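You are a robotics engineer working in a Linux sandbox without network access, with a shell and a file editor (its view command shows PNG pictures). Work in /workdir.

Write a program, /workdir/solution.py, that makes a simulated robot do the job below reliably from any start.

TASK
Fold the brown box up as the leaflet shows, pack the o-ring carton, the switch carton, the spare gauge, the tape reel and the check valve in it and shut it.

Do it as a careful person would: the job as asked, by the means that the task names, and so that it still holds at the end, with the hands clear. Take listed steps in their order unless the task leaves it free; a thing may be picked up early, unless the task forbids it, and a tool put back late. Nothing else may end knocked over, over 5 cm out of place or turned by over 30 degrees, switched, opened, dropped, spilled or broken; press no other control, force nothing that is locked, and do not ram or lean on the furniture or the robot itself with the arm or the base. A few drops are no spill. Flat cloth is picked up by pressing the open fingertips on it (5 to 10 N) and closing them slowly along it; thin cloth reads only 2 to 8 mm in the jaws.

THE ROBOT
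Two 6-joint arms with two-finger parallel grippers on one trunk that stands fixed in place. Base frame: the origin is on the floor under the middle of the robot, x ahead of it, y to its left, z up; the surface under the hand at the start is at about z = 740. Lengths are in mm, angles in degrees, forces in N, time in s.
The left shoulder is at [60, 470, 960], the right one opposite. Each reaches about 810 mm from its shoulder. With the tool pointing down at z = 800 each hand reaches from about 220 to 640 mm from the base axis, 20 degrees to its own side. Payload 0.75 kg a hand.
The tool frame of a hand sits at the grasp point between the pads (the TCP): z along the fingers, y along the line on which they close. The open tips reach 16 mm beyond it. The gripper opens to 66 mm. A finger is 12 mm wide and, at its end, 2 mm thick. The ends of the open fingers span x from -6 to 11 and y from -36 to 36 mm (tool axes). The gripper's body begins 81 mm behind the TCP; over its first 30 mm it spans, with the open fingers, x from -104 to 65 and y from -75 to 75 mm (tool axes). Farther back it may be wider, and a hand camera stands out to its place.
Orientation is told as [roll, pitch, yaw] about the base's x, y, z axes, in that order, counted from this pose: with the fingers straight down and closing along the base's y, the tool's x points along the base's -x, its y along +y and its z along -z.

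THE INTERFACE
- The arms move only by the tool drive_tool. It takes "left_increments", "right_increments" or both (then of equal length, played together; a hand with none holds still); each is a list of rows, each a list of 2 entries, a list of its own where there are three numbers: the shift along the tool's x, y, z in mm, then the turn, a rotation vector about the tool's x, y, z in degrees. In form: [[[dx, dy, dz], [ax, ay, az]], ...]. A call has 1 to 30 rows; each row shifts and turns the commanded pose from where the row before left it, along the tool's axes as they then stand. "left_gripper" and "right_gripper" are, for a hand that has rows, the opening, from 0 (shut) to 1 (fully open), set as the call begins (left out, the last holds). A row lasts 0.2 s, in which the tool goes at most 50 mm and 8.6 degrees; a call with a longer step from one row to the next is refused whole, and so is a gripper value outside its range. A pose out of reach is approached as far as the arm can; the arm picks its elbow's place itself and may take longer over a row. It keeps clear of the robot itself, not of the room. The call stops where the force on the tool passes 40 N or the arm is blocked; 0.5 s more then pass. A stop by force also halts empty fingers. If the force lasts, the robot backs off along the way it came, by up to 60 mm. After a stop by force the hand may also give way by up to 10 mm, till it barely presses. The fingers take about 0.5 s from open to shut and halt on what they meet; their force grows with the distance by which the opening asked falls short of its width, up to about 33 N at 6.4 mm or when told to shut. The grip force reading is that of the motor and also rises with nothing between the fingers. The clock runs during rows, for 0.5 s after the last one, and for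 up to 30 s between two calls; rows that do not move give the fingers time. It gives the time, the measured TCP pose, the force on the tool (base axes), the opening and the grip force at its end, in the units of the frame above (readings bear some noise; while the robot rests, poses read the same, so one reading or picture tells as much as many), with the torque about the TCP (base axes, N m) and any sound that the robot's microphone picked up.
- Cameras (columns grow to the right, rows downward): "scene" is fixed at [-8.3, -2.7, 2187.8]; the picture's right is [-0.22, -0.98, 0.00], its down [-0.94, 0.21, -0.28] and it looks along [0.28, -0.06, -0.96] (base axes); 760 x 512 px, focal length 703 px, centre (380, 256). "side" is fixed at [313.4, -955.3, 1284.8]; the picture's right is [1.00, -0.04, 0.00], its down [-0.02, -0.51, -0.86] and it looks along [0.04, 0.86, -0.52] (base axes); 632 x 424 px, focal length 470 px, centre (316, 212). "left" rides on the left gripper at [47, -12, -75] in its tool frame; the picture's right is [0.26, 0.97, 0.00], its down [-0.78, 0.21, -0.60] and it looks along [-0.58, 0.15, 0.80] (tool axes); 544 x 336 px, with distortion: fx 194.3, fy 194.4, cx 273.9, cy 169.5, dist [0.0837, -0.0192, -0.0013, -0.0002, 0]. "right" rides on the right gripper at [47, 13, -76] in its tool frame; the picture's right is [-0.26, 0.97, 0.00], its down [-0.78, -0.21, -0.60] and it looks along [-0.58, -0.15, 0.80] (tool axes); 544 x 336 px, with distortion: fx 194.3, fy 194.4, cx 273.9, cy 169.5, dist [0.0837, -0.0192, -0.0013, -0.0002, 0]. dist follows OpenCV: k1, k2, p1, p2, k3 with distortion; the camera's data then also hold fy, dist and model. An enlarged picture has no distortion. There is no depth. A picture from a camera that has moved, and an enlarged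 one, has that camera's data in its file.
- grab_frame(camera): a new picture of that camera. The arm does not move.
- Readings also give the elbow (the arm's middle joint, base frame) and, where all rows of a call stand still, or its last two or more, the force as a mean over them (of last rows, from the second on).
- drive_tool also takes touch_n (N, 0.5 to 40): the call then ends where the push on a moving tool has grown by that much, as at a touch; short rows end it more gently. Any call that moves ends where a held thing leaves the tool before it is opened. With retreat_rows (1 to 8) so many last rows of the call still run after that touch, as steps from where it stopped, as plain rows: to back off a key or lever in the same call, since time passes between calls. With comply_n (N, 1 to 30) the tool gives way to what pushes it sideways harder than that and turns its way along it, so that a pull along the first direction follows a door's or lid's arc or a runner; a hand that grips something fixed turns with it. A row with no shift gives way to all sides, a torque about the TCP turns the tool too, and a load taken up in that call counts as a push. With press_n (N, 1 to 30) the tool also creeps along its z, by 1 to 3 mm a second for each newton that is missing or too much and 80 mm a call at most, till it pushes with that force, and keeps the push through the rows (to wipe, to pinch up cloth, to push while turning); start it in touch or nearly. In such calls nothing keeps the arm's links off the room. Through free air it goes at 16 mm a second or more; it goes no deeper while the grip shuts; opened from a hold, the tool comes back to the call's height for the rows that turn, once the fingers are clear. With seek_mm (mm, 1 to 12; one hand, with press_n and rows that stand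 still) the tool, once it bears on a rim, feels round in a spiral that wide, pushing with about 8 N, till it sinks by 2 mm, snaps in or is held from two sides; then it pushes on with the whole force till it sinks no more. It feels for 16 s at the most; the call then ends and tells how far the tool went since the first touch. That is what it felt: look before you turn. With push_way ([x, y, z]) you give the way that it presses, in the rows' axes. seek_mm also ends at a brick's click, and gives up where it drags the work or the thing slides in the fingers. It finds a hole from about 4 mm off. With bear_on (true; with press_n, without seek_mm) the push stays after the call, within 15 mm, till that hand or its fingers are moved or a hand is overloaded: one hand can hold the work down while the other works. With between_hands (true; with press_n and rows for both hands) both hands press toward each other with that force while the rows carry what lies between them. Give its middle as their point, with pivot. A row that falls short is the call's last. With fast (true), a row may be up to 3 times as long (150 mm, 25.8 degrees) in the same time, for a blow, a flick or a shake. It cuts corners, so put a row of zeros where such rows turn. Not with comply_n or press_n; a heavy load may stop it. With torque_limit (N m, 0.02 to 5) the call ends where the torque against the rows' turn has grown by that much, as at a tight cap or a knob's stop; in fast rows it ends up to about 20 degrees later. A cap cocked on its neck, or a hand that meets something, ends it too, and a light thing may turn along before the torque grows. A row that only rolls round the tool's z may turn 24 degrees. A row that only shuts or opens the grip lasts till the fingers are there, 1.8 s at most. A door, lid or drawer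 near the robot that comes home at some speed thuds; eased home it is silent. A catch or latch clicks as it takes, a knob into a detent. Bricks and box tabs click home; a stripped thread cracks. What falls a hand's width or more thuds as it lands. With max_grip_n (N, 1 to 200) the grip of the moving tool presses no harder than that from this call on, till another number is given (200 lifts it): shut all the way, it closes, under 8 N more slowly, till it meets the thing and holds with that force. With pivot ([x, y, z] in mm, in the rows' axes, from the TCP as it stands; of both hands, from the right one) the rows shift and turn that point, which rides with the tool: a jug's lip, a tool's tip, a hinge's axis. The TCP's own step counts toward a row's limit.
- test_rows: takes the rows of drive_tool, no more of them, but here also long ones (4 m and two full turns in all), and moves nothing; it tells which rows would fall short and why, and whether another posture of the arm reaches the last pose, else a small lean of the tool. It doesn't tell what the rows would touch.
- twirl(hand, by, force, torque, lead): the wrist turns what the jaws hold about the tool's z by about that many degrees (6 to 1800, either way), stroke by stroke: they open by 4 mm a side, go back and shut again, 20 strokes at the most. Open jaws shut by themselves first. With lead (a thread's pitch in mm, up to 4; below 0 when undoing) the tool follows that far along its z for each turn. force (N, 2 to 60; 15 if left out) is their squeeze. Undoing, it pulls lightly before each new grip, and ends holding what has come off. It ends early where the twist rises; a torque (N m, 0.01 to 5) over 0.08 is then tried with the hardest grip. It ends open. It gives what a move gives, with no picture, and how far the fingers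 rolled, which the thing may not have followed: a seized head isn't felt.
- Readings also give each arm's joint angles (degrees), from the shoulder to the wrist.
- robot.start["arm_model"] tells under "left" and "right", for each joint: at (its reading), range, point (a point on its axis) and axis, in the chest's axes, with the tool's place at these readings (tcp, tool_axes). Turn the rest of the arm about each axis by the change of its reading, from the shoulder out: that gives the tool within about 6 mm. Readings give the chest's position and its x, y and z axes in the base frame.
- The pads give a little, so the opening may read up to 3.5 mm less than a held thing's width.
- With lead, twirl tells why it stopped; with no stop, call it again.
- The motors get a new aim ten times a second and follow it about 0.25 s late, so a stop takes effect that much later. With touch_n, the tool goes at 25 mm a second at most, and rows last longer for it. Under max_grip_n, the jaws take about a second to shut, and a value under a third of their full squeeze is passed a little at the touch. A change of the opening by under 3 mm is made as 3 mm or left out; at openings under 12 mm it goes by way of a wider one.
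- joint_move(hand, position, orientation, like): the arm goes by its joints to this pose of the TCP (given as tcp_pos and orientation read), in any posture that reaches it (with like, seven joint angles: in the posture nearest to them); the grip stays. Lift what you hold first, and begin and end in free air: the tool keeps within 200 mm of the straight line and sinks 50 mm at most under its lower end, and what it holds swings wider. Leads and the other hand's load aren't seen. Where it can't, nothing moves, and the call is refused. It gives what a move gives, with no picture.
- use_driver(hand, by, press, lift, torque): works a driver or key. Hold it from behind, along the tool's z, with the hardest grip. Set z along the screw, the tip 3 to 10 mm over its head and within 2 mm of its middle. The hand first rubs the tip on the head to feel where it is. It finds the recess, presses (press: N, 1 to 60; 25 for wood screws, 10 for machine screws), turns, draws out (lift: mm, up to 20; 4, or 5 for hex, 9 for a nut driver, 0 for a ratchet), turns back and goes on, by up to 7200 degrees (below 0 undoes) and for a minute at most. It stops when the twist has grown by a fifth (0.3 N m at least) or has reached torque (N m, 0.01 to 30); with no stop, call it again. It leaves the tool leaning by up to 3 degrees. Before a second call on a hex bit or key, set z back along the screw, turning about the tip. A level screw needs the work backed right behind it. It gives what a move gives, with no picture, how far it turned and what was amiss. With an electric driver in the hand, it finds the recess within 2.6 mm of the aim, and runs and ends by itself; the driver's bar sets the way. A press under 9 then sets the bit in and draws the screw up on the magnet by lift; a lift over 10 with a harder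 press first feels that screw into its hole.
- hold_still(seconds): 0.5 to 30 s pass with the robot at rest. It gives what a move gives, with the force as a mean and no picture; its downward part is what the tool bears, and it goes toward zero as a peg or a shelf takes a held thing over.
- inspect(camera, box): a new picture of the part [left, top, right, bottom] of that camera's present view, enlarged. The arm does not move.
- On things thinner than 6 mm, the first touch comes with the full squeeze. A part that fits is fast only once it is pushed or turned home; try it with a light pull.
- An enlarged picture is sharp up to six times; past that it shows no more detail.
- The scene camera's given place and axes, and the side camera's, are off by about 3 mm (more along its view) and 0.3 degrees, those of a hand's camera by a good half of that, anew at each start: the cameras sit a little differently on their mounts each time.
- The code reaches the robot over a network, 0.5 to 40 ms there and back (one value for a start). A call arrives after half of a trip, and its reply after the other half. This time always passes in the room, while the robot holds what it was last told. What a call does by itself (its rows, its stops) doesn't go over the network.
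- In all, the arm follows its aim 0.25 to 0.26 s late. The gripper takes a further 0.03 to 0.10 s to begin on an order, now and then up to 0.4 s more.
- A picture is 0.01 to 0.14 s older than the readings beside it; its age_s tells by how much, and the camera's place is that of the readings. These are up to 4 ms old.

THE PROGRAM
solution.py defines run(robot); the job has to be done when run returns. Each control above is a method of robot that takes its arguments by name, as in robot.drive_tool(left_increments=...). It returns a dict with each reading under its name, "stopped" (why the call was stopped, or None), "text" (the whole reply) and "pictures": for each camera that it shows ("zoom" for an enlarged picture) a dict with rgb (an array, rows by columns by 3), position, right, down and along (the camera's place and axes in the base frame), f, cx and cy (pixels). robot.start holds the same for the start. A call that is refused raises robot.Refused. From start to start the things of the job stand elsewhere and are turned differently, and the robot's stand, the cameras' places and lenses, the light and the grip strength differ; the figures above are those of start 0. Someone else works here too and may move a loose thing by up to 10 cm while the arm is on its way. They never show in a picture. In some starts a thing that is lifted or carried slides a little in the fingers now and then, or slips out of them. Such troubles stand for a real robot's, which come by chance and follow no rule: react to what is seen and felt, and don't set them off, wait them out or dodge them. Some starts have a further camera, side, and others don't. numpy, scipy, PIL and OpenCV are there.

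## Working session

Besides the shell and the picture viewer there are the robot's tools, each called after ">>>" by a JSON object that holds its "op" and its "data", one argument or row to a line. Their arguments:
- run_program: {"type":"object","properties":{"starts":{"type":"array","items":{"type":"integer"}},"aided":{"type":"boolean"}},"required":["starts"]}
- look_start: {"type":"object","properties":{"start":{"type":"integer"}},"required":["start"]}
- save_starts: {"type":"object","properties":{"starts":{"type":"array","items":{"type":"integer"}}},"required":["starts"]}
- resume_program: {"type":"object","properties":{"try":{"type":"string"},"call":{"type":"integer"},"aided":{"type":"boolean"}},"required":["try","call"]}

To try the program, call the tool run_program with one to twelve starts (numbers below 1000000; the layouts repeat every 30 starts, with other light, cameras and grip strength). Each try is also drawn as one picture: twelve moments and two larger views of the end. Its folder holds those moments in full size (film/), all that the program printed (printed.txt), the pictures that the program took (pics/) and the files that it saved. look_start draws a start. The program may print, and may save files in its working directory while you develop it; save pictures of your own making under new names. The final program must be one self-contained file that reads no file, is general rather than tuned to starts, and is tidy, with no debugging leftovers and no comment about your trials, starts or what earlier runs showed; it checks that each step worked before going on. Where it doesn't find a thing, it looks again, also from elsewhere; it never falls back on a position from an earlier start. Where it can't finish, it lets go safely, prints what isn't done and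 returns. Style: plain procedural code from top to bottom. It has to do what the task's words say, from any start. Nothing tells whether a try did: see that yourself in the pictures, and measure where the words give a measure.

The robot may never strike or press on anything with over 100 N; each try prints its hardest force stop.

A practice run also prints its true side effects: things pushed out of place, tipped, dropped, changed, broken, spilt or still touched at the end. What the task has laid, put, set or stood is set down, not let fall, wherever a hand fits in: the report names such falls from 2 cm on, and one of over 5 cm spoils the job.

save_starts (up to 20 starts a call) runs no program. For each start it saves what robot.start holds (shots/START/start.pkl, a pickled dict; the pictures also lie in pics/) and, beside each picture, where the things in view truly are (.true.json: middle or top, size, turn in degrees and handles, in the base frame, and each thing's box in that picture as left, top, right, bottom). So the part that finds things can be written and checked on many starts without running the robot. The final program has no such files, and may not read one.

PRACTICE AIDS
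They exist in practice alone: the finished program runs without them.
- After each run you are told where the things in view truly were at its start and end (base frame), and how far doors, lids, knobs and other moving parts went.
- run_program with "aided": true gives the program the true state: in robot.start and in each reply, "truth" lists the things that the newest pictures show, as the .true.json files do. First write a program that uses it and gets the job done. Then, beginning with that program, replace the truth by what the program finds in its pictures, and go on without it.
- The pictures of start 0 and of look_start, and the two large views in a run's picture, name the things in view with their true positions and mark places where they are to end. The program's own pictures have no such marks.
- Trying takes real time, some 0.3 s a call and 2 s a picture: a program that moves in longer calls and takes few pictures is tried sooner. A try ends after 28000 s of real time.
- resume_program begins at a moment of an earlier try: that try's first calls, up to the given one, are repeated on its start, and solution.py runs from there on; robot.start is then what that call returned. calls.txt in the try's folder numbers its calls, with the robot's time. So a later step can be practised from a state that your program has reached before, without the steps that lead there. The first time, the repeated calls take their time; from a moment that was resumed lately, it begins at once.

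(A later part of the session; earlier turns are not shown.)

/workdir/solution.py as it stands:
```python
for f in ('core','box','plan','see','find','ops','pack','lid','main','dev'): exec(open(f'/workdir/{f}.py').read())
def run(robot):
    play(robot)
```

```bash
cd /workdir/runs; for s in 1 2 3 4 5 7 9 11 13 18; do echo "== $s"; grep -n '####' 061_start$s/log.txt | cut -c1-150; sed -n '/^roll /,$p' 061_start$s/log.txt | grep -v '^  File\|^    \|Traceback\|^$' | cut -c1-190; done
```

```text
== 1
3:#### done finding the blank t=75 real 120 
91:#### done raising the sides t=566 real 814 FE+=-40 S+=91 BE+=-40 FE-=-38 S-=91 BE-=-38
157:#### done turning the ears in t=1040 real 1577 FE+=94 S+=88 BE+=95 FE-=95 S-=90 BE-=95
roll 1.19 left [0, 0, 1] ('right', 0, 60, 40, 45, 0)
look52 l 46 [-0.  -0.  -0.1  0.1 -0.1  0.1] err [-0.6  3.2  0.8] 
look53 l 47 [-0.  0.  0.  0.  0. -0.] err [-0.6  3.   0.8] 
open l d [ 2.4 -0.5  2.1] rot [-0.3  0.1  0.1] F [-1.6  3.   2.4] w 59.5 0.1 | front=60 rim=9 inner=26 box [ 378.    8.  741. -176.]
3 l d [1.6 2.  0.5] rot [ 0.  -0.2 -0.2] F [-3.1  5.5  3.5] w 59.2 0.0 | front=91 rim=15 inner=34
4 l d [ 2.4 -2.   4. ] rot [-0.4 -0.4 -0.3] F [-2.9  3.1  5.4] w 57.1 0.5 | rim=52 inner=38
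5 l d [ 3.  -3.8  5.7] rot [-0.6 -0.5  0. ] F [-1.6  1.5  3.9] w 43.9 1.2 | S+=89 rim=83
6 l d [ 3.3 -5.9  7.3] rot [-1.  -1.  -0.1] F [-1.3 -0.4  5.3] w 30.3 1.6 | FE+=90 S+=90 front=88 rim=97 inner=46 FE-=90
low l d [-1.1 -4.3  2.2] rot [-0.4 -0.2 -0.1] F [ 0.7 -2.1  4.5] w 39.8 1.0 | inner=59
shut l d [-1.5 -2.2  4. ] rot [-0.1  0.3  0.1] F [ 0.2 -1.8  2.3] w 8.2 32.8 | front=90 rim=70 inner=110
rim l d [ 0.2 -1.3  1.6] rot [-0.1 -0.5 -0.3] F [ 0.8 -1.9 28.5] w 0.0 24.7 | inner=109
look54 s 192 [] err [1.2 2.8 0.3] rim=90(70) inner=90(109)
   cover 1.00
look55 ss 202 [] err [1.8 2.7 0.3] rim=90(70) inner=90(109)
<run_path>.Trouble: no click
FAILED locking the front wall no click
== saved f3 at call 501
fail 
== 2
3:#### done finding the blank t=73 real 121 
159:#### done raising the sides t=929 real 1333 S+=91 FE+=-40 BE+=-40 FE-=-37 S-=91 BE-=-37
229:#### done turning the ears in t=1426 real 2167 S+=88 FE+=95 BE+=95 FE-=94 S-=89 BE-=94
roll 1.14 left [0, 0, 1] ('right', 0, 60, 40, 35, 0)
look74 l 56 [ 0.   0.  -0.   0.  -0.2  0.1] err [-1.9  0.9  0.5] 
look75 l 56 [ 0. -0. -0.  0. -0. -0.] err [-1.9  0.9  0.4] 
open l d [ 1.4 -1.   0.9] rot [-0.2 -0.1  0.5] F [-1.8  3.8  2.2] w 59.6 0.1 | front=61 rim=10 inner=25 box [ 372.    5.  741. -178.]
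3 l d [ 0.3  2.4 -0.6] rot [0.2 0.2 0.3] F [-4.2  6.9  3.2] w 59.4 0.1 | front=91 rim=16 inner=33
4 l d [ 1.3 -1.7  4.6] rot [-0.5 -0.7 -0.2] F [-2.3  2.6  5.2] w 56.3 1.3 | rim=51 inner=37
5 l d [ 1.6 -3.7  4.9] rot [-0.5 -0.6  0.2] F [-1.2  1.1  4.6] w 42.9 0.5 | front=90 FE+=92 rim=86 FE-=92
6 l d [ 1.5 -6.1  6.5] rot [-1.  -0.8 -0.2] F [-2.4  1.1  5.2] w 30.6 1.5 | S+=90 front=88 FE+=90 rim=97 inner=46 FE-=90
low l d [-1.5 -4.2  0.9] rot [-0.3 -0.4 -0.3] F [ 1.1 -2.9  4. ] w 39.8 1.4 | inner=59
shut l d [-2.1 -2.   3.1] rot [-0.1  0.3 -0.1] F [ 0.4 -2.7 -0.7] w 8.1 33.0 | front=90 rim=70 inner=110
rim l d [ 0.7 -0.5  0.8] rot [-0.4 -0.   0.5] F [ 2.6 -1.6 25.6] w 0.0 25.5 | inner=109
look76 s 223 [] err [-1.8  0.7  0.1] rim=90(70) inner=90(109)
   cover 0.99
look77 ss 278 [] err [-2.   0.5  0.1] rim=90(70) inner=90(109)
<run_path>.Trouble: no click
FAILED locking the front wall no click
== saved f3 at call 688
fail S-=90
== 3
3:#### done finding the blank t=74 real 125 
81:#### done raising the sides t=492 real 706 S+=91 FE+=-40 BE+=-40 FE-=-38 S-=91 BE-=-38
147:#### done turning the ears in t=965 real 1447 S+=88 FE+=94 BE+=95 FE-=94 S-=89 BE-=94
roll 1.21 left [0, 0, 1] ('right', 0, 60, 40, 45, 0)
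look54 l 60 [-0.   0.  -0.   0.1  0.1 -0.1] err [-2.7 -1.4  0.1] 
look55 l 60 [ 0.  0. -0.  0. -0. -0.] err [-2.7 -1.2  0.1] 
open l d [ 1.3 -1.   0.5] rot [-0.2  0.1 -0.3] F [-3.1  3.1  2.3] w 59.7 0.0 | front=61 rim=10 inner=25 box [ 380.   18.  741. -175.]
3 l d [ 0.8  2.2 -1.6] rot [0.1 0.3 0.1] F [-4.4  6.2  3.9] w 59.7 0.0 | front=91 rim=17 inner=34
4 l d [ 2.1 -0.4  2.4] rot [-0.2 -0.4 -0.4] F [-2.7  4.2  5.3] w 56.4 0.1 | FE+=95 rim=56 FE-=95
5 l d [ 2.6 -2.8  4. ] rot [-0.7 -0.6  0.2] F [-1.9  1.3  4.4] w 43.2 1.5 | S+=89 FE+=93 rim=86 inner=35 FE-=93
6 l d [ 2.9 -5.3  6.6] rot [-1.  -0.9  0. ] F [-2.   0.9  5.3] w 31.1 1.1 | S+=90 FE+=90 front=88 rim=97 inner=44 FE-=90
low l d [-1.  -4.4  1.8] rot [-0.7 -0.3 -0.4] F [ 1.6 -2.5  4.3] w 39.4 1.1 | inner=57
shut l d [-1.4 -0.9  2.5] rot [-0.   0.3 -0.1] F [-0.2 -1.3  0.3] w 8.1 32.9 | front=90 rim=70 inner=110 box [ 380.   17.  741. -175.]
rim l d [ 0.3 -0.9  0.6] rot [-0.2 -0.4  0.1] F [ 1.7 -1.4 31.1] w 0.0 25.3 | inner=108
look56 s 198 [] err [-3.4 -1.2 -0.1] rim=90(70) inner=90(108)
   cover 0.99
look57 ss 230 [] err [-3.4 -1.1 -0. ] rim=90(70) inner=90(108)
<run_path>.Trouble: no click
FAILED locking the front wall no click
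== saved f3 at call 480
fail  box [ 381.   18.  741. -175.]
== 4
3:#### done finding the blank t=74 real 115 
84:#### done raising the sides t=531 real 729 FE-=-42 BE-=-41 S-=93 BE+=-37 S+=91 FE+=-37
150:#### done turning the ears in t=1012 real 1457 FE-=95 BE-=95 S-=88 BE+=95 S+=88 FE+=94
roll 1.15 right [0, 0, -1] ('left', 0, 60, -40, 45, 0)
look55 r 58 [0.  0.1 0.1 0.1 0.2 0.1] err [ 3.9 -2.2 -0. ] inner=19(26)
look56 r 60 [-0.   0.  -0.   0.1 -0.   0. ] err [ 3.9 -2.2 -0.1] inner=19(26)
open r d [0.5 1.  0.4] rot [ 0.2 -0.1 -0.2] F [-2.3 -2.7  1.9] w 60.1 0.0 | rim=9 inner=47 front=51 box [383.  -5. 741.  -5.]
3 r d [0.7 1.1 2.8] rot [ 0.3 -0.1 -0.1] F [-2.2 -2.8  3.4] w 60.6 0.6 | inner=48 front=87
4 r d [1.2 2.2 5.3] rot [ 0.4 -0.6  0.5] F [-2.4 -1.   4. ] w 55.6 1.5 | rim=12 inner=80 front=89
5 r d [0.9 1.8 3.2] rot [ 0.4 -0.4  0. ] F [-2.6 -3.1  4.3] w 45.0 0.7 | inner=114 front=91
6 r d [1.3 4.7 4.7] rot [ 0.7 -0.5  0.1] F [-1.8  0.6  2. ] w 29.6 1.8 | rim=10 inner=134 front=90 FE-=90 FE+=90
low r d [-1.8  4.2  1.8] rot [ 0.4 -0.3  0.3] F [1.3 2.9 2.8] w 39.3 0.9 | rim=9 inner=139 S-=89
shut r d [-3.7  5.4 -1.2] rot [ 0.3 -0.1  0.3] F [ 4.9  9.  -6.6] w 20.5 24.7 | rim=30 inner=133 front=91 box [382.  -7. 741.  -5.]
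rim r d [ 0.3 -2.1 -2. ] rot [-0.6 -0.5  0.4] F [ 0.2  0.3 24. ] w 0.0 19.7 | rim=16 inner=109 front=38 box [382.  -6. 741.  -5.]
look57 s 182 [] err [ 3.9 -2.  -0.6] front=90(46) rim=90(12) inner=90(78)
   cover 0.99
look58 ss 199 [] err [ 3.8 -2.  -0.7] front=38(46) rim=90(12) inner=90(78)
<run_path>.Trouble: no click
FAILED locking the front wall no click
== saved f3 at call 498
fail rim=12 inner=78 front=46 S+=90 box [382.  -7. 741.  -5.]
== 5
3:#### done finding the blank t=75 real 121 
105:#### done raising the sides t=589 real 846 S-=91 BE-=-40 FE-=-40 FE+=-37 BE+=-37 S+=90
171:#### done turning the ears in t=1070 real 1603 S-=88 BE-=95 FE-=94 FE+=94 BE+=95 S+=89
roll 1.2 right [0, 0, -1] ('left', 0, 60, -40, 45, 0)
look63 r 67 [0.  0.1 0.  0.1 0.1 0.1] err [3.7 5.3 0.1] inner=16(11)
look64 r 66 [ 0.  0. -0.  0. -0. -0.] err [3.8 5.2 0.2] inner=16(11)
open r d [2.  0.3 4. ] rot [ 0.5 -0.2  0. ] F [-3.7 -5.1  7.3] w 59.8 0.3 | rim=10 inner=25 front=59 box [373. -14. 741.  -5.]
3 r d [ 0.9 -3.5 -0.2] rot [ 0.  -0.  -0.2] F [-3.8 -5.8  3.6] w 59.5 0.0 | rim=16 inner=30 front=91
4 r d [2.  0.4 3.7] rot [ 0.2 -0.6  0.6] F [-3.6 -4.5  5.4] w 56.3 0.2 | rim=56 inner=32 FE+=95
5 r d [1.6 3.  4.8] rot [ 0.5 -0.6 -0.1] F [-3.7 -2.   5.1] w 43.2 0.9 | rim=90 FE-=94 FE+=94
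6 r d [2.1 6.6 7.9] rot [ 1.2 -0.9  0.1] F [0.  0.9 4.9] w 29.6 1.5 | S-=90 rim=98 inner=44 front=89 FE-=91 FE+=91 box [373. -13. 741.  -5.]
low r d [-1.3  5.4  2.8] rot [ 1.  -0.5  0.1] F [1.  2.7 4.3] w 38.9 1.0 | inner=56
shut r d [-1.7  2.3  3.9] rot [ 0.3 -0.1  0.3] F [ 1.1  3.9 -1.8] w 8.2 32.5 | rim=70 inner=110 FE-=90 FE+=90
rim r d [ 0.3 -0.4  0.4] rot [ 0.7  0.4 -0.8] F [ 1.7 -2.  30.1] w 0.0 24.8 | inner=109
look65 s 217 [] err [3.6 5.5 0.3] rim=90(70) inner=90(108)
   cover 0.99
look66 ss 288 [] err [3.4 5.7 0.3] rim=90(70) inner=90(108)
<run_path>.Trouble: no click
FAILED locking the front wall no click
== saved f3 at call 512
fail  box [374. -14. 741.  -5.]
== 7
3:#### done finding the blank t=75 real 120 
100:#### done raising the sides t=571 real 772 FE-=-40 BE-=-40 FE+=-38 S-=91 BE+=-38 S+=91
166:#### done turning the ears in t=1054 real 1499 FE-=95 BE-=94 FE+=94 S-=86 BE+=95 S+=90
roll 1.51 right [20, -6, -1] ('left', 0, 60, -40, 45, 0)
look61 r 72 [ 0.   0.2  0.1 -0.1 -0.3  0.1] err [-2.3 -4.6 -0.9] 
look62 r 73 [ 0.  0. -0.  0. -0. -0.] err [-2.2 -4.9 -0.9] inner=17(13)
open r d [1.7 1.1 2.8] rot [ 0.2 -0.3 -0.2] F [-1.5 -3.3  2.5] w 60.0 0.0 | inner=26 rim=8 front=61 box [383. -13. 741.  -3.]
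3 r d [ 1.3 -2.8  0.9] rot [-0.2  0.   0.1] F [-4.  -5.4  3.5] w 60.0 0.1 | inner=34 rim=14 front=91
4 r d [2.2 0.6 4.8] rot [ 0.5 -0.3  0.1] F [-2.5 -2.3  5. ] w 57.4 1.3 | inner=36 rim=50 FE+=96
5 r d [2.5 2.7 5.6] rot [ 0.7 -0.6  0.1] F [-2.9 -1.8  4.7] w 43.7 1.1 | inner=38 rim=83 front=90 FE-=93 FE+=94
6 r d [2.7 5.7 7.6] rot [ 1.2 -1.1  0.1] F [-1.9  0.4  4.5] w 30.0 1.5 | inner=44 rim=97 front=88 FE-=90 FE+=90
low r d [-0.7  3.7  2.4] rot [ 0.4 -0.7  0.3] F [1.1 2.3 4.5] w 39.4 1.4 | inner=58
shut r d [-1.6  3.6  3.1] rot [ 0.5 -0.3  0.4] F [ 2.5  3.7 -0.3] w 13.4 22.7 | inner=102 rim=72 front=89
rim r d [0.  0.  0.3] rot [-0.8 -1.6  1.7] F [-0.1  3.1 29.5] w 0.0 16.1 | S-=90
look63 s 186 [] err [-1.7 -4.2 -1. ] front=90(51) rim=90(54) inner=90(60)
   cover 1.00
look64 ss 214 [] err [-1.9 -4.1 -1. ] rim=90(54) inner=90(60)
<run_path>.Trouble: no click
FAILED locking the front wall no click
== saved f3 at call 503
fail inner=60 rim=54 front=51 box [383. -14. 741.  -3.]
== 9
3:#### done finding the blank t=74 real 122 
93:#### done raising the sides t=561 real 768 BE+=-38 S+=90 FE+=-38 FE-=-38 S-=91 BE-=-38
163:#### done turning the ears in t=1060 real 1500 BE+=95 S+=88 FE+=96 FE-=94 S-=88 BE-=94
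roll 1.13 left [0, 0, 1] ('right', 0, 60, 40, 45, 0)
look55 l 41 [ 0.   0.   0.  -0.1 -0.1  0. ] err [-1.4 -1.5 -0.2] 
look56 l 39 [-0. -0.  0. -0. -0. -0.] err [-1.3 -1.7 -0.2] 
open l d [0.3 0.  0.8] rot [-0.1  0.2  0.2] F [-2.4  3.3  2.7] w 60.3 0.0 | front=60 rim=9 inner=27 box [ 380.    0.  741. -176.]
3 l d [ 0.3  1.8 -1.5] rot [ 0.2  0.  -0.1] F [-4.   6.2  3.8] w 59.9 0.0 | front=91 rim=16 inner=37
4 l d [ 2.1 -1.5  2.9] rot [-0.5 -0.6 -0.5] F [-2.3  3.   4.8] w 57.0 0.8 | rim=53 inner=38 FE-=96
5 l d [ 2.7 -3.8  4.3] rot [-0.4 -0.3 -0. ] F [-2.7  2.4  4.8] w 44.0 1.1 | FE+=94 rim=83 FE-=94
6 l d [ 2.5 -6.   6.4] rot [-0.8 -0.8 -0.1] F [-1.9  0.1  4.7] w 31.4 1.7 | S+=90 FE+=90 front=88 rim=97 inner=45 FE-=90
low l d [-1.  -5.2  1.6] rot [-0.8 -0.5 -0.5] F [ 1.4 -2.5  4.2] w 40.0 1.0 | inner=57
shut l d [-1.6 -1.1  2.1] rot [-0.   0.2 -0.1] F [ 0.1 -1.   1.1] w 8.1 26.7 | front=90 rim=70 inner=110
rim l d [ 1.  -2.3  0. ] rot [-0.1 -0.7 -0.3] F [ 1.9 -3.2 26.1] w 0.0 21.1 | inner=108 box [ 380.   -1.  741. -176.]
look57 s 178 [] err [-1.1 -1.5 -0.5] front=90(52) rim=90(54) inner=90(63)
   cover 0.99
look58 ss 211 [] err [-1.1 -1.4 -0.5] rim=90(54) inner=90(63)
<run_path>.Trouble: no click
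FAILED locking the front wall no click
== saved f3 at call 514
fail front=52 rim=54 inner=63 S-=90
== 11
3:#### done finding the blank t=74 real 123 
68:#### done raising the sides t=416 real 600 FE+=-39 S+=91 BE+=-39 FE-=-38 S-=91 BE-=-38
134:#### done turning the ears in t=900 real 1346 FE+=95 S+=87 BE+=95 FE-=94 S-=90 BE-=94
roll 1.12 left [0, 0, 1] ('right', 0, 60, 40, 35, 0)
look51 l 45 [-0.   0.2  0.   0.1  0.   0.1] err [-2.8  3.2  0.2] 
look52 l 48 [ 0.  0. -0.  0.  0.  0.] err [-2.9  3.3  0.3] 
open l d [ 1.3 -1.   0.9] rot [-0.4  0.1 -0.2] F [-0.9  3.   3.5] w 59.7 0.1 | front=60 rim=9 inner=28 box [ 382.    3.  741. -177.]
3 l d [ 1.6  0.7 -0.2] rot [-0.   0.1  0.1] F [-3.6  5.5  2.9] w 59.7 0.1 | front=91 rim=15 inner=35
4 l d [ 2.5 -2.1  3.2] rot [-0.4 -0.5 -0.3] F [-2.4  3.6  5.2] w 57.0 0.8 | rim=50 inner=39 FE-=96
5 l d [ 2.4 -2.8  4. ] rot [-0.7 -0.8  0.1] F [-2.4  1.4  4.7] w 43.5 1.0 | FE+=93 S+=88 rim=81 FE-=94
  !! stopped in row 3 (left hand): the held thing left the tool; the commanded pose is now the measured one
  !! stopped in row 4 (left hand): the held thing left the tool; the commanded pose is now the measured one
6 l d [ 3.2 -3.8  5.4] rot [-0.9 -0.8 -0.3] F [ 0.7 -2.3  5.4] w 30.8 0.8 | FE+=90 S+=90 front=88 rim=97 inner=46 FE-=90 box [ 383.    3.  741. -177.]
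low l d [ 0.8 -3.1  1.8] rot [-0.5 -0.3 -0.2] F [ 1.  -2.4  4.7] w 39.2 0.7 | inner=57
  !! stopped in row 3 (right hand): the force on the tool passed its limit at 40 N (the readings are from after the stop); the commanded pose is now the measured one
roll_front was stopped: stopped in row 3 (right hand): the force on the tool passed its limit at 40 N (the readings are from after the stop); the commanded pose is now the measured one
look53 s 0 [] err [  52.1 -475.7   13.3] S+=86(90) FE+=94(90) FE-=94(90) front=0(89) rim=0(71) inner=17(103)
   cover -0.95
look54 s 34 [] err [-59.2  27.3   5. ] S+=86(90) FE+=94(90) FE-=94(90) front=0(89) rim=0(71) inner=17(103)
look55 ss 38 [] err [-58.2  28.    4.8] S+=86(90) FE+=94(90) FE-=94(90) front=22(89) rim=0(71) inner=17(103)
<run_path>.Trouble: no click
FAILED locking the front wall no click
== saved f3 at call 440
fail front=89 rim=71 inner=103 box [327. 483. 992. 170.]
== 13
3:#### done finding the blank t=75 real 123 
86:#### done raising the sides t=540 real 767 FE+=-40 FE-=-37 S+=91 S-=91 BE+=-40 BE-=-37
156:#### done turning the ears in t=1052 real 1540 FE+=94 FE-=94 S+=88 S-=89 BE+=95 BE-=95
roll 1.1 left [0, 0, 1] ('right', 0, 60, 40, 35, 0)
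look56 l 32 [ 0.   0.2  0.1 -0.2 -0.3  0.1] err [-0.8 -1.   0.1] 
look57 l 32 [ 0.  0. -0.  0.  0.  0.] err [-0.8 -0.8  0.1] 
open l d [ 1.3 -0.4  3.1] rot [-0.5  0.  -0. ] F [-3.   5.1  5.6] w 59.8 0.1 | front=61 rim=9 inner=23 box [ 374.    5.  741. -178.]
3 l d [ 1.3  2.8 -0.9] rot [0.  0.2 0.1] F [-3.6  6.1  3.8] w 59.5 0.1 | front=91 rim=17 inner=32
4 l d [ 1.7 -0.3  3. ] rot [-0.5 -0.4 -0. ] F [-2.7  2.7  5. ] w 56.2 0.5 | rim=56
5 l d [ 2.  -1.6  4.6] rot [-0.5 -0.4  0.2] F [-1.8  1.5  5.2] w 43.8 1.3 | front=89 rim=90 FE+=92 FE-=92 S+=89
6 l d [ 2.1 -5.4  7. ] rot [-1.1 -0.8 -0.2] F [-2.5  1.3  4.6] w 31.0 1.2 | rim=97 inner=45 FE+=90 FE-=90
low l d [-0.7 -5.   2.1] rot [-0.8 -0.5 -0.2] F [ 1.2 -2.8  3.9] w 39.5 1.0 | inner=57
shut l d [-1.2 -1.6  2.9] rot [-0.2  0.1 -0.3] F [ 1.3 -3.5  0.3] w 8.0 32.7 | rim=70 inner=110
rim l d [ 0.5 -0.1  0.7] rot [-0.3 -0.2  0.5] F [ 1.5  0.9 30.6] w 0.0 24.6 | inner=109
look58 s 203 [] err [ 0.  -0.7 -0.4] rim=90(70) inner=90(108)
   cover 0.99
look59 ss 230 [] err [ 0.2 -1.  -0.4] rim=90(70) inner=90(108)
<run_path>.Trouble: no click
FAILED locking the front wall no click
== saved f3 at call 492
fail  box [ 375.    5.  741. -178.]
== 18
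3:#### done finding the blank t=74 real 121 
85:#### done raising the sides t=510 real 721 BE+=-39 FE+=-39 FE-=-37 S+=90 S-=90 BE-=-37
155:#### done turning the ears in t=1012 real 1526 BE+=95 FE+=95 FE-=94 S+=88 S-=88 BE-=95
roll 1.1 left [0, 0, 1] ('right', 0, 60, 40, 35, 0)
look54 l 32 [ 0.   0.1  0.1 -0.2 -0.3  0.1] err [0.3 1.8 0.2] 
look55 l 35 [ 0. -0. -0. -0. -0.  0.] err [0.3 1.9 0.2] 
open l d [ 1.6 -1.9  0.1] rot [-0.3 -0.3  0. ] F [-3.1  3.1  2.2] w 59.6 0.0 | rim=9 inner=25 front=61 box [ 372.   -3.  741. -178.]
3 l d [ 2.2  2.4 -0.7] rot [0.1 0.2 0. ] F [-3.4  5.9  3.3] w 59.3 0.0 | rim=15 inner=32 front=91 box [ 372.   -4.  741. -178.]
4 l d [ 3.5 -1.5  5.1] rot [-0.5 -0.6  0. ] F [-1.5  0.9  5.9] w 56.8 1.5 | rim=48 inner=37
5 l d [ 3.2 -2.3  4.8] rot [-0.7 -0.4  0.3] F [-1.8  1.8  3.6] w 43.7 1.3 | rim=83 inner=38 front=89 FE+=92 FE-=92
6 l d [ 3.4 -5.5  6.8] rot [-1.1 -0.9  0.1] F [-0.7  0.3  4.4] w 30.6 1.4 | rim=97 inner=44 FE+=90 FE-=90 S+=90
low l d [-0.4 -4.3  1. ] rot [-0.7 -0.1 -0.2] F [ 0.6 -2.4  4.4] w 39.8 0.6 | inner=57
shut l d [-0.8 -1.3  2.2] rot [-0.   0.  -0.2] F [ 0.9 -1.7 -1.4] w 8.1 33.2 | rim=70 inner=110 front=90
rim l d [-0.3 -1.2 -0.5] rot [-0.3 -0.3  0.2] F [ 2.1 -2.9 25.9] w 0.0 25.1 | inner=109
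look56 s 210 [] err [0.9 0.6 0. ] rim=90(70) inner=90(109)
   cover 0.99
look57 ss 264 [] err [ 1.   0.7 -0. ] rim=90(70) inner=90(109)
<run_path>.Trouble: no click
FAILED locking the front wall no click
== saved f3 at call 491
fail S-=90
```

```bash
cd /workdir/runs; grep -l -i "click" */printed.txt */log.txt 2>/dev/null | head -30
```

```text
046_start11/printed.txt
061_start1/printed.txt
061_start11/printed.txt
061_start13/printed.txt
061_start18/printed.txt
061_start2/printed.txt
061_start3/printed.txt
061_start4/printed.txt
061_start5/printed.txt
061_start7/printed.txt
061_start9/printed.txt
061_start1/log.txt
061_start11/log.txt
061_start13/log.txt
061_start18/log.txt
061_start2/log.txt
061_start3/log.txt
061_start4/log.txt
061_start5/log.txt
061_start7/log.txt
061_start9/log.txt
```

```bash
cd /workdir/runs; cat 045_start11/printed.txt | cut -c1-200 | tail -30; echo; cat 046_start11/printed.txt | cut -c1-220 | tail -30; cat 046_start11/solution.py 2>/dev/null | head -40; ls 046_start11; ls 061_start1 | head -20
```

```text
roll 11.6 left [0, 0, 1] ('right', 0, 60, 40, 45, 0)
look01 l 45 [-0.   0.2  0.   0.2  0.1  0. ] err [-2.6  2.4  0.5] S+=85(87) S-=86(85) FE+=87(81) FE-=87(81) BE+=87(80) BE-=85(81) inner=10(9)
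open l d [ 3.5 -0.7  2.2] rot [-0.1 -0.3  0.3] F [-1.   2.4  2.9] w 59.9 0.0 | FE+=85 S+=85 front=59 BE+=80 rim=12 inner=26 FE-=84 S-=85 BE-=81
3 l d [ 0.8  1.2 -1. ] rot [0.4 0.1 0.3] F [-3.2  5.   4.2] w 59.9 0.1 | FE+=95 S+=85 front=91 BE+=80 rim=18 inner=31 FE-=94 S-=85 BE-=81
4 l d [ 1.7 -1.9  3.6] rot [-0.2 -0.4 -0.1] F [-2.3  1.5  5.2] w 57.0 0.6 | FE+=100 S+=84 front=91 BE+=80 rim=53 inner=33 FE-=98 S-=85 BE-=81
5 l d [ 2.3 -4.   5.6] rot [-0.6 -0.4 -0.2] F [-3.6  3.5  7.1] w 43.5 1.3 | FE+=95 S+=86 front=91 BE+=80 rim=63 inner=56 FE-=95 S-=85 BE-=81
  !! stopped in row 3 (left hand): the held thing left the tool; the commanded pose is now the measured one
  !! stopped in row 3 (left hand): the held thing left the tool; the commanded pose is now the measured one
6 l d [ 2.2 -2.8  5.9] rot [-0.7 -0.6 -0. ] F [-2.4  2.3  3.8] w 31.1 1.0 | FE+=90 S+=89 front=88 BE+=80 rim=88 inner=55 FE-=90 S-=85 BE-=81
low l d [-0.1 -2.8  2.2] rot [-0.4 -0.2 -0.2] F [ 1.1 -1.7  4. ] w 39.2 0.3 | FE+=90 S+=90 front=89 BE+=80 rim=96 inner=56 FE-=90 S-=85 BE-=80
shut l d [ 1.7 -1.   3.4] rot [-0.6 -0.2 -0.1] F [ 1.6 -2.1 -0.9] w 8.4 33.0 | FE+=90 S+=89 front=90 BE+=79 rim=76 inner=104 FE-=90 S-=85 BE-=80
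look02 s 202 [] err [-2.1  3.7  0.9] S+=87(89) S-=90(89) FE+=90(90) FE-=90(90) BE+=87(79) BE-=85(80) front=90(90) rim=90(77) inner=90(102)
look03 s 204 [] err [-1.9  3.6  0.9] S+=87(89) S-=90(89) FE+=90(90) FE-=90(90) BE+=87(79) BE-=85(80) front=90(90) rim=90(77) inner=90(102)
end FE+=90 S+=89 front=90 BE+=79 rim=77 inner=102 FE-=90 S-=89 BE-=80
== saved front at call 271

press 8 l d [-0.8  0.2 -0.9] rot [ 0.2  0.1 -0.2] F [ 0.8 -0.9 10.3] w 0.0 23.9 | FE+=90 S+=89 front=90 BE+=79 rim=81 inner=98 FE-=90 S-=89 BE-=80
press 14 l d [-0.7 -0.2 -1.4] rot [-0.  -0.2 -0.3] F [ 1.6 -2.  14.6] w 0.0 23.7 | FE+=90 S+=89 front=90 BE+=79 rim=84 inner=96 FE-=90 S-=89 BE-=80
press 20 l d [-0.7  0.1 -1.7] rot [ 0.1 -0.1 -0.3] F [ 2.5 -2.  18.2] w 0.0 24.1 | FE+=90 S+=89 front=89 BE+=79 rim=87 inner=92 FE-=90 S-=89 BE-=80
press 28 l d [-1.   0.5 -2.6] rot [ 0.2  0.1 -0.4] F [ 2.3 -2.2 25.1] w 0.0 24.3 | FE+=90 S+=89 front=89 BE+=79 rim=92 inner=88 FE-=90 S-=89 BE-=80
time_s: 671.7
left_tcp_pos: [377.4, 74.1, 810.7]
left_orientation: [-1.6, -1.2, 4.5]
left_contact_force: [1.7, -1.3, 25.1]
left_mean force: [2.28, -2.25, 25.14]
left_moment: [-0.08, 0.09, 0.06]
left_gripper_width: 0.0
left_grasp_force: 24.3
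left_joint angles: [51.3, 39.5, 0.0, 79.0, -0.1, 59.5, 55.8]
left_elbow: [208.1, 285.0, 1153.9]
right_tcp_pos: [322.5, -564.6, 1035.5]
right_orientation: [3.5, -6.5, 6.1]
right_contact_force: [0.4, -0.4, 0.8]
right_mean force: [0.74, -0.19, 0.44]
right_moment: [-0.03, -0.01, 0.05]
right_gripper_width: 0.0
right_grasp_force: 25.5
right_joint angles: [-24.3, -17.5, 0.0, 113.3, 6.4, 80.5, -31.5]
right_elbow: [29.9, -455.8, 1264.0]
left joints allow a turn about the tool's z of: [230.0, -120.0]
chest position: [-0.2, -0.0, 960.1]
chest axes: [[1.0, 0.0, 0.0002], [0.0, 1.0, 0.0001], [-0.0002, -0.0001, 1.0]] dict_keys(['stopped', 'text', 'time_s', 'left_tcp_pos', 'left_orientation', 'left_contact_force', 'left_mean force', 'left_moment', 'left_grip
after l d [-1.  -1.  -0.3] rot [-0.2 -0.1 -0.2] F [ 0.  -0.5 -1.3] w 0.0 24.1 | FE+=90 S+=89 front=90 BE+=79 rim=92 inner=88 FE-=90 S-=89 BE-=80
look02 s 198 [] err [-2.7  3.5  0.9] S+=87(89) S-=90(89) FE+=90(90) FE-=90(90) BE+=87(79) BE-=85(80) front=90(90) rim=90(92) inner=90(88)
look03 s 196 [] err [-2.7  3.5  0.9] S+=87(89) S-=90(89) FE+=90(90) FE-=90(90) BE+=87(79) BE-=85(80) front=90(90) rim=90(92) inner=90(88)
== saved front at call 284
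for f in ('core','box','plan','see','ops','dev'): exec(open(f'/workdir/{f}.py').read())
def run(robot):
    load(robot,'045_start11','front')
    h='left'; out=crease('front')[1]
    R=frame(-UP,out)
    for x in (0,):
        p=box_point(x,-81.5,57)
        go({h:(p+20*UP,R,0)}); look_close(h); p=box_point(x,-81.5,57)
        move(h,p+5*UP,pace=8); settle(h); show(h,'over')
        for f in (4,8,14,20,28):
            move(h,p,(p,None,-f*UP),pace=3); show(h,'press %d'%f)
        print(S.reply['text'], S.reply.keys())
        let_go(h); show(h,'after')
    look_over(); 
    save('front')
calls.txt
film
film.png
look01.jpg
look02.jpg
look03.jpg
pics
printed.txt
solution.py
state_front.pkl
calls.txt
film
film.png
log.txt
look01.jpg
look01.pkl
look02.jpg
look02.pkl
look03.jpg
look03.pkl
look04.jpg
look04.pkl
look05.jpg
look05.pkl
look06.jpg
look06.pkl
look07.jpg
look07.pkl
look08.jpg
look08.pkl
```

```bash
cd /workdir/runs; tail -18 061_start11/calls.txt | cut -c1-260; echo; sed -n '/^#### done turning/,/^roll/p' 061_start4/log.txt | cut -c1-170; grep -h -A8 '^pinch inner' 061_start*/log.txt | grep -E '^(pinch|rolled)' | cut -c1-170
```

```text
424 994.0 s drive_tool
425 995.0 s drive_tool
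426 996.2 s joint_move
427 997.0 s joint_move
428 998.1 s drive_tool
429 1000.6 s drive_tool
430 1001.7 s drive_tool
431 1004.2 s drive_tool
432 1005.1 s drive_tool
433 1006.0 s drive_tool
434 1011.7 s drive_tool
435 1012.5 s joint_move
436 1013.2 s joint_move
437 1013.2 s inspect
438 1013.4 s grab_frame
439 1013.7 s inspect
440 1013.9 s inspect
441 1014.5 s inspect

#### done turning the ears in t=1012 real 1457 FE-=95 BE-=95 S-=88 BE+=95 S+=88 FE+=94
== saved s2 at call 431
pinch inner 0.21 right [0, 4, 1]
look49 r 60 [ 0.  -0.  -0.   0.   0.  -0.1] err [ 3.2 -2.6 -0. ] 
look50 r 61 [ 0.   0.   0.  -0.   0.1  0. ] err [ 3.2 -2.9  0. ] 
pressed r d [ 1.8 -0.6  1.3] rot [-0.  -0.3  0. ] F [-0.3 -1.9 18.9] w 65.0 0.1 | BE-=95
shut 18 r d [ 1.7 -1.9  0.8] rot [-0.1 -0.1 -0.5] F [-0.9 -3.5 19.7] w 57.2 9.8 |  box [374. -22. 741.  -2.]
  !! stopped in row 18 (right hand): the force on the tool passed its limit at 40 N (the readings are from after the stop); the commanded pose is now the measured one
pinch was stopped: stopped in row 18 (right hand): the force on the tool passed its limit at 40 N (the readings are from after the stop); the commanded pose is now the me
look51 s 311 [] err [ 3.7 -2.1  0.1] inner=-0(14)
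   cover 0.99
pinch inner 0.31 right [0, 0, -1]
look52 r 46 [ 0.   0.1 -0.   0.1 -0.1  0. ] err [ 3.7 -2.4  0.1] inner=4(14)
look53 r 47 [-0.  0.  0. -0. -0.  0.] err [ 3.6 -2.3  0.1] inner=4(14)
pressed r d [-0.7 -2.1  1. ] rot [-0.8 -0.1  0.7] F [-4.7 -5.1 21.5] w 64.7 0.0 | inner=14 box [379. -17. 742.  -4.]
shut 16 r d [-0.7  1.2  1. ] rot [-0.6 -0.3  0.7] F [-3.4 -2.7 18.8] w 53.3 10.4 | 
rolled 17 r d [-1.3  1.2  0.1] rot [ 3.4  1.6 -4.1] F [ -6.8 -15.   31.5] w 49.4 7.5 | rim=6 inner=58 box [383. -14. 742.  -5.]
pinch inner 0.19 left [0, 0, -1]
rolled 19 l d [ 1.8 -3.3  0.3] rot [-5.3  1.7  4.8] F [-3.  14.1 33.5] w 55.1 6.0 | rim=12 inner=38 box [ 380.   15.  742. -175.]
pinch inner 0.17 left [0, 0, -1]
rolled 17 l d [-0.6 -2.   0.6] rot [-4.6  2.2  4.4] F [-3.9 13.4 32.5] w 54.3 9.1 | rim=11 inner=39 box [ 384.   12.  741. -177.]
pinch inner 0.2 left [0, -4, -1]
rolled 14 l d [-0.1  1.4  1.7] rot [-4.1  2.3  5. ] F [-3.8 13.5 30.9] w 54.0 5.7 | rim=14 inner=35 box [ 375.   13.  741. -177.]
pinch inner 0.21 left [0, -4, -1]
rolled 18 l d [-2.1  0.7 -0.7] rot [-4.8  2.9  5.6] F [-4.5 14.9 32.2] w 54.7 8.7 | rim=12 inner=37 box [ 375.    7.  741. -177.]
pinch inner 0.21 left [0, -4, -1]
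rolled 16 l d [-0.2  2.6  0.6] rot [-3.7  3.   5.7] F [-3.5 14.4 31.4] w 54.1 8.3 | rim=13 inner=37 box [ 373.   14.  742. -178.]
pinch inner 0.2 left [0, -4, -1]
pinch was stopped: stopped in row 18 (left hand): the force on the tool passed its limit at 40 N (the readings are from after the stop); the commanded pose is now the mea
pinch inner 0.29 left [0, -4, -1]
pinch inner 0.21 right [0, 4, 1]
pinch was stopped: stopped in row 18 (right hand): the force on the tool passed its limit at 40 N (the readings are from after the stop); the commanded pose is now the me
pinch inner 0.31 right [0, 0, -1]
rolled 17 r d [-1.3  1.2  0.1] rot [ 3.4  1.6 -4.1] F [ -6.8 -15.   31.5] w 49.4 7.5 | rim=6 inner=58 box [383. -14. 742.  -5.]
pinch inner 0.19 right [0, 4, 1]
rolled 14 r d [ 1.6 -0.2  1. ] rot [ 4.7  2.  -5.2] F [ -2.6 -12.9  30.7] w 54.2 5.8 | rim=14 inner=34 box [375. -22. 741.  -5.]
pinch inner 0.19 right [0, 4, 1]
rolled 19 r d [ 0.4 -1.5  0.6] rot [ 5.1  2.5 -6. ] F [ -4.  -15.7  36. ] w 53.5 7.2 | inner=38 rim=11 box [382. -15. 742.  -3.]
pinch was stopped: stopped in row 2 (right hand): the force on the tool passed its limit at 41 N (the readings are from after the stop); the commanded pose is now the mea
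pinch inner 0.18 left [0, 0, 1]
rolled 19 l d [-1.8 -4.7 -0.6] rot [-4.6  2.   4.2] F [-5.6 15.2 34. ] w 55.1 8.5 | rim=12 inner=40 box [ 381.    7.  742. -176.]
```

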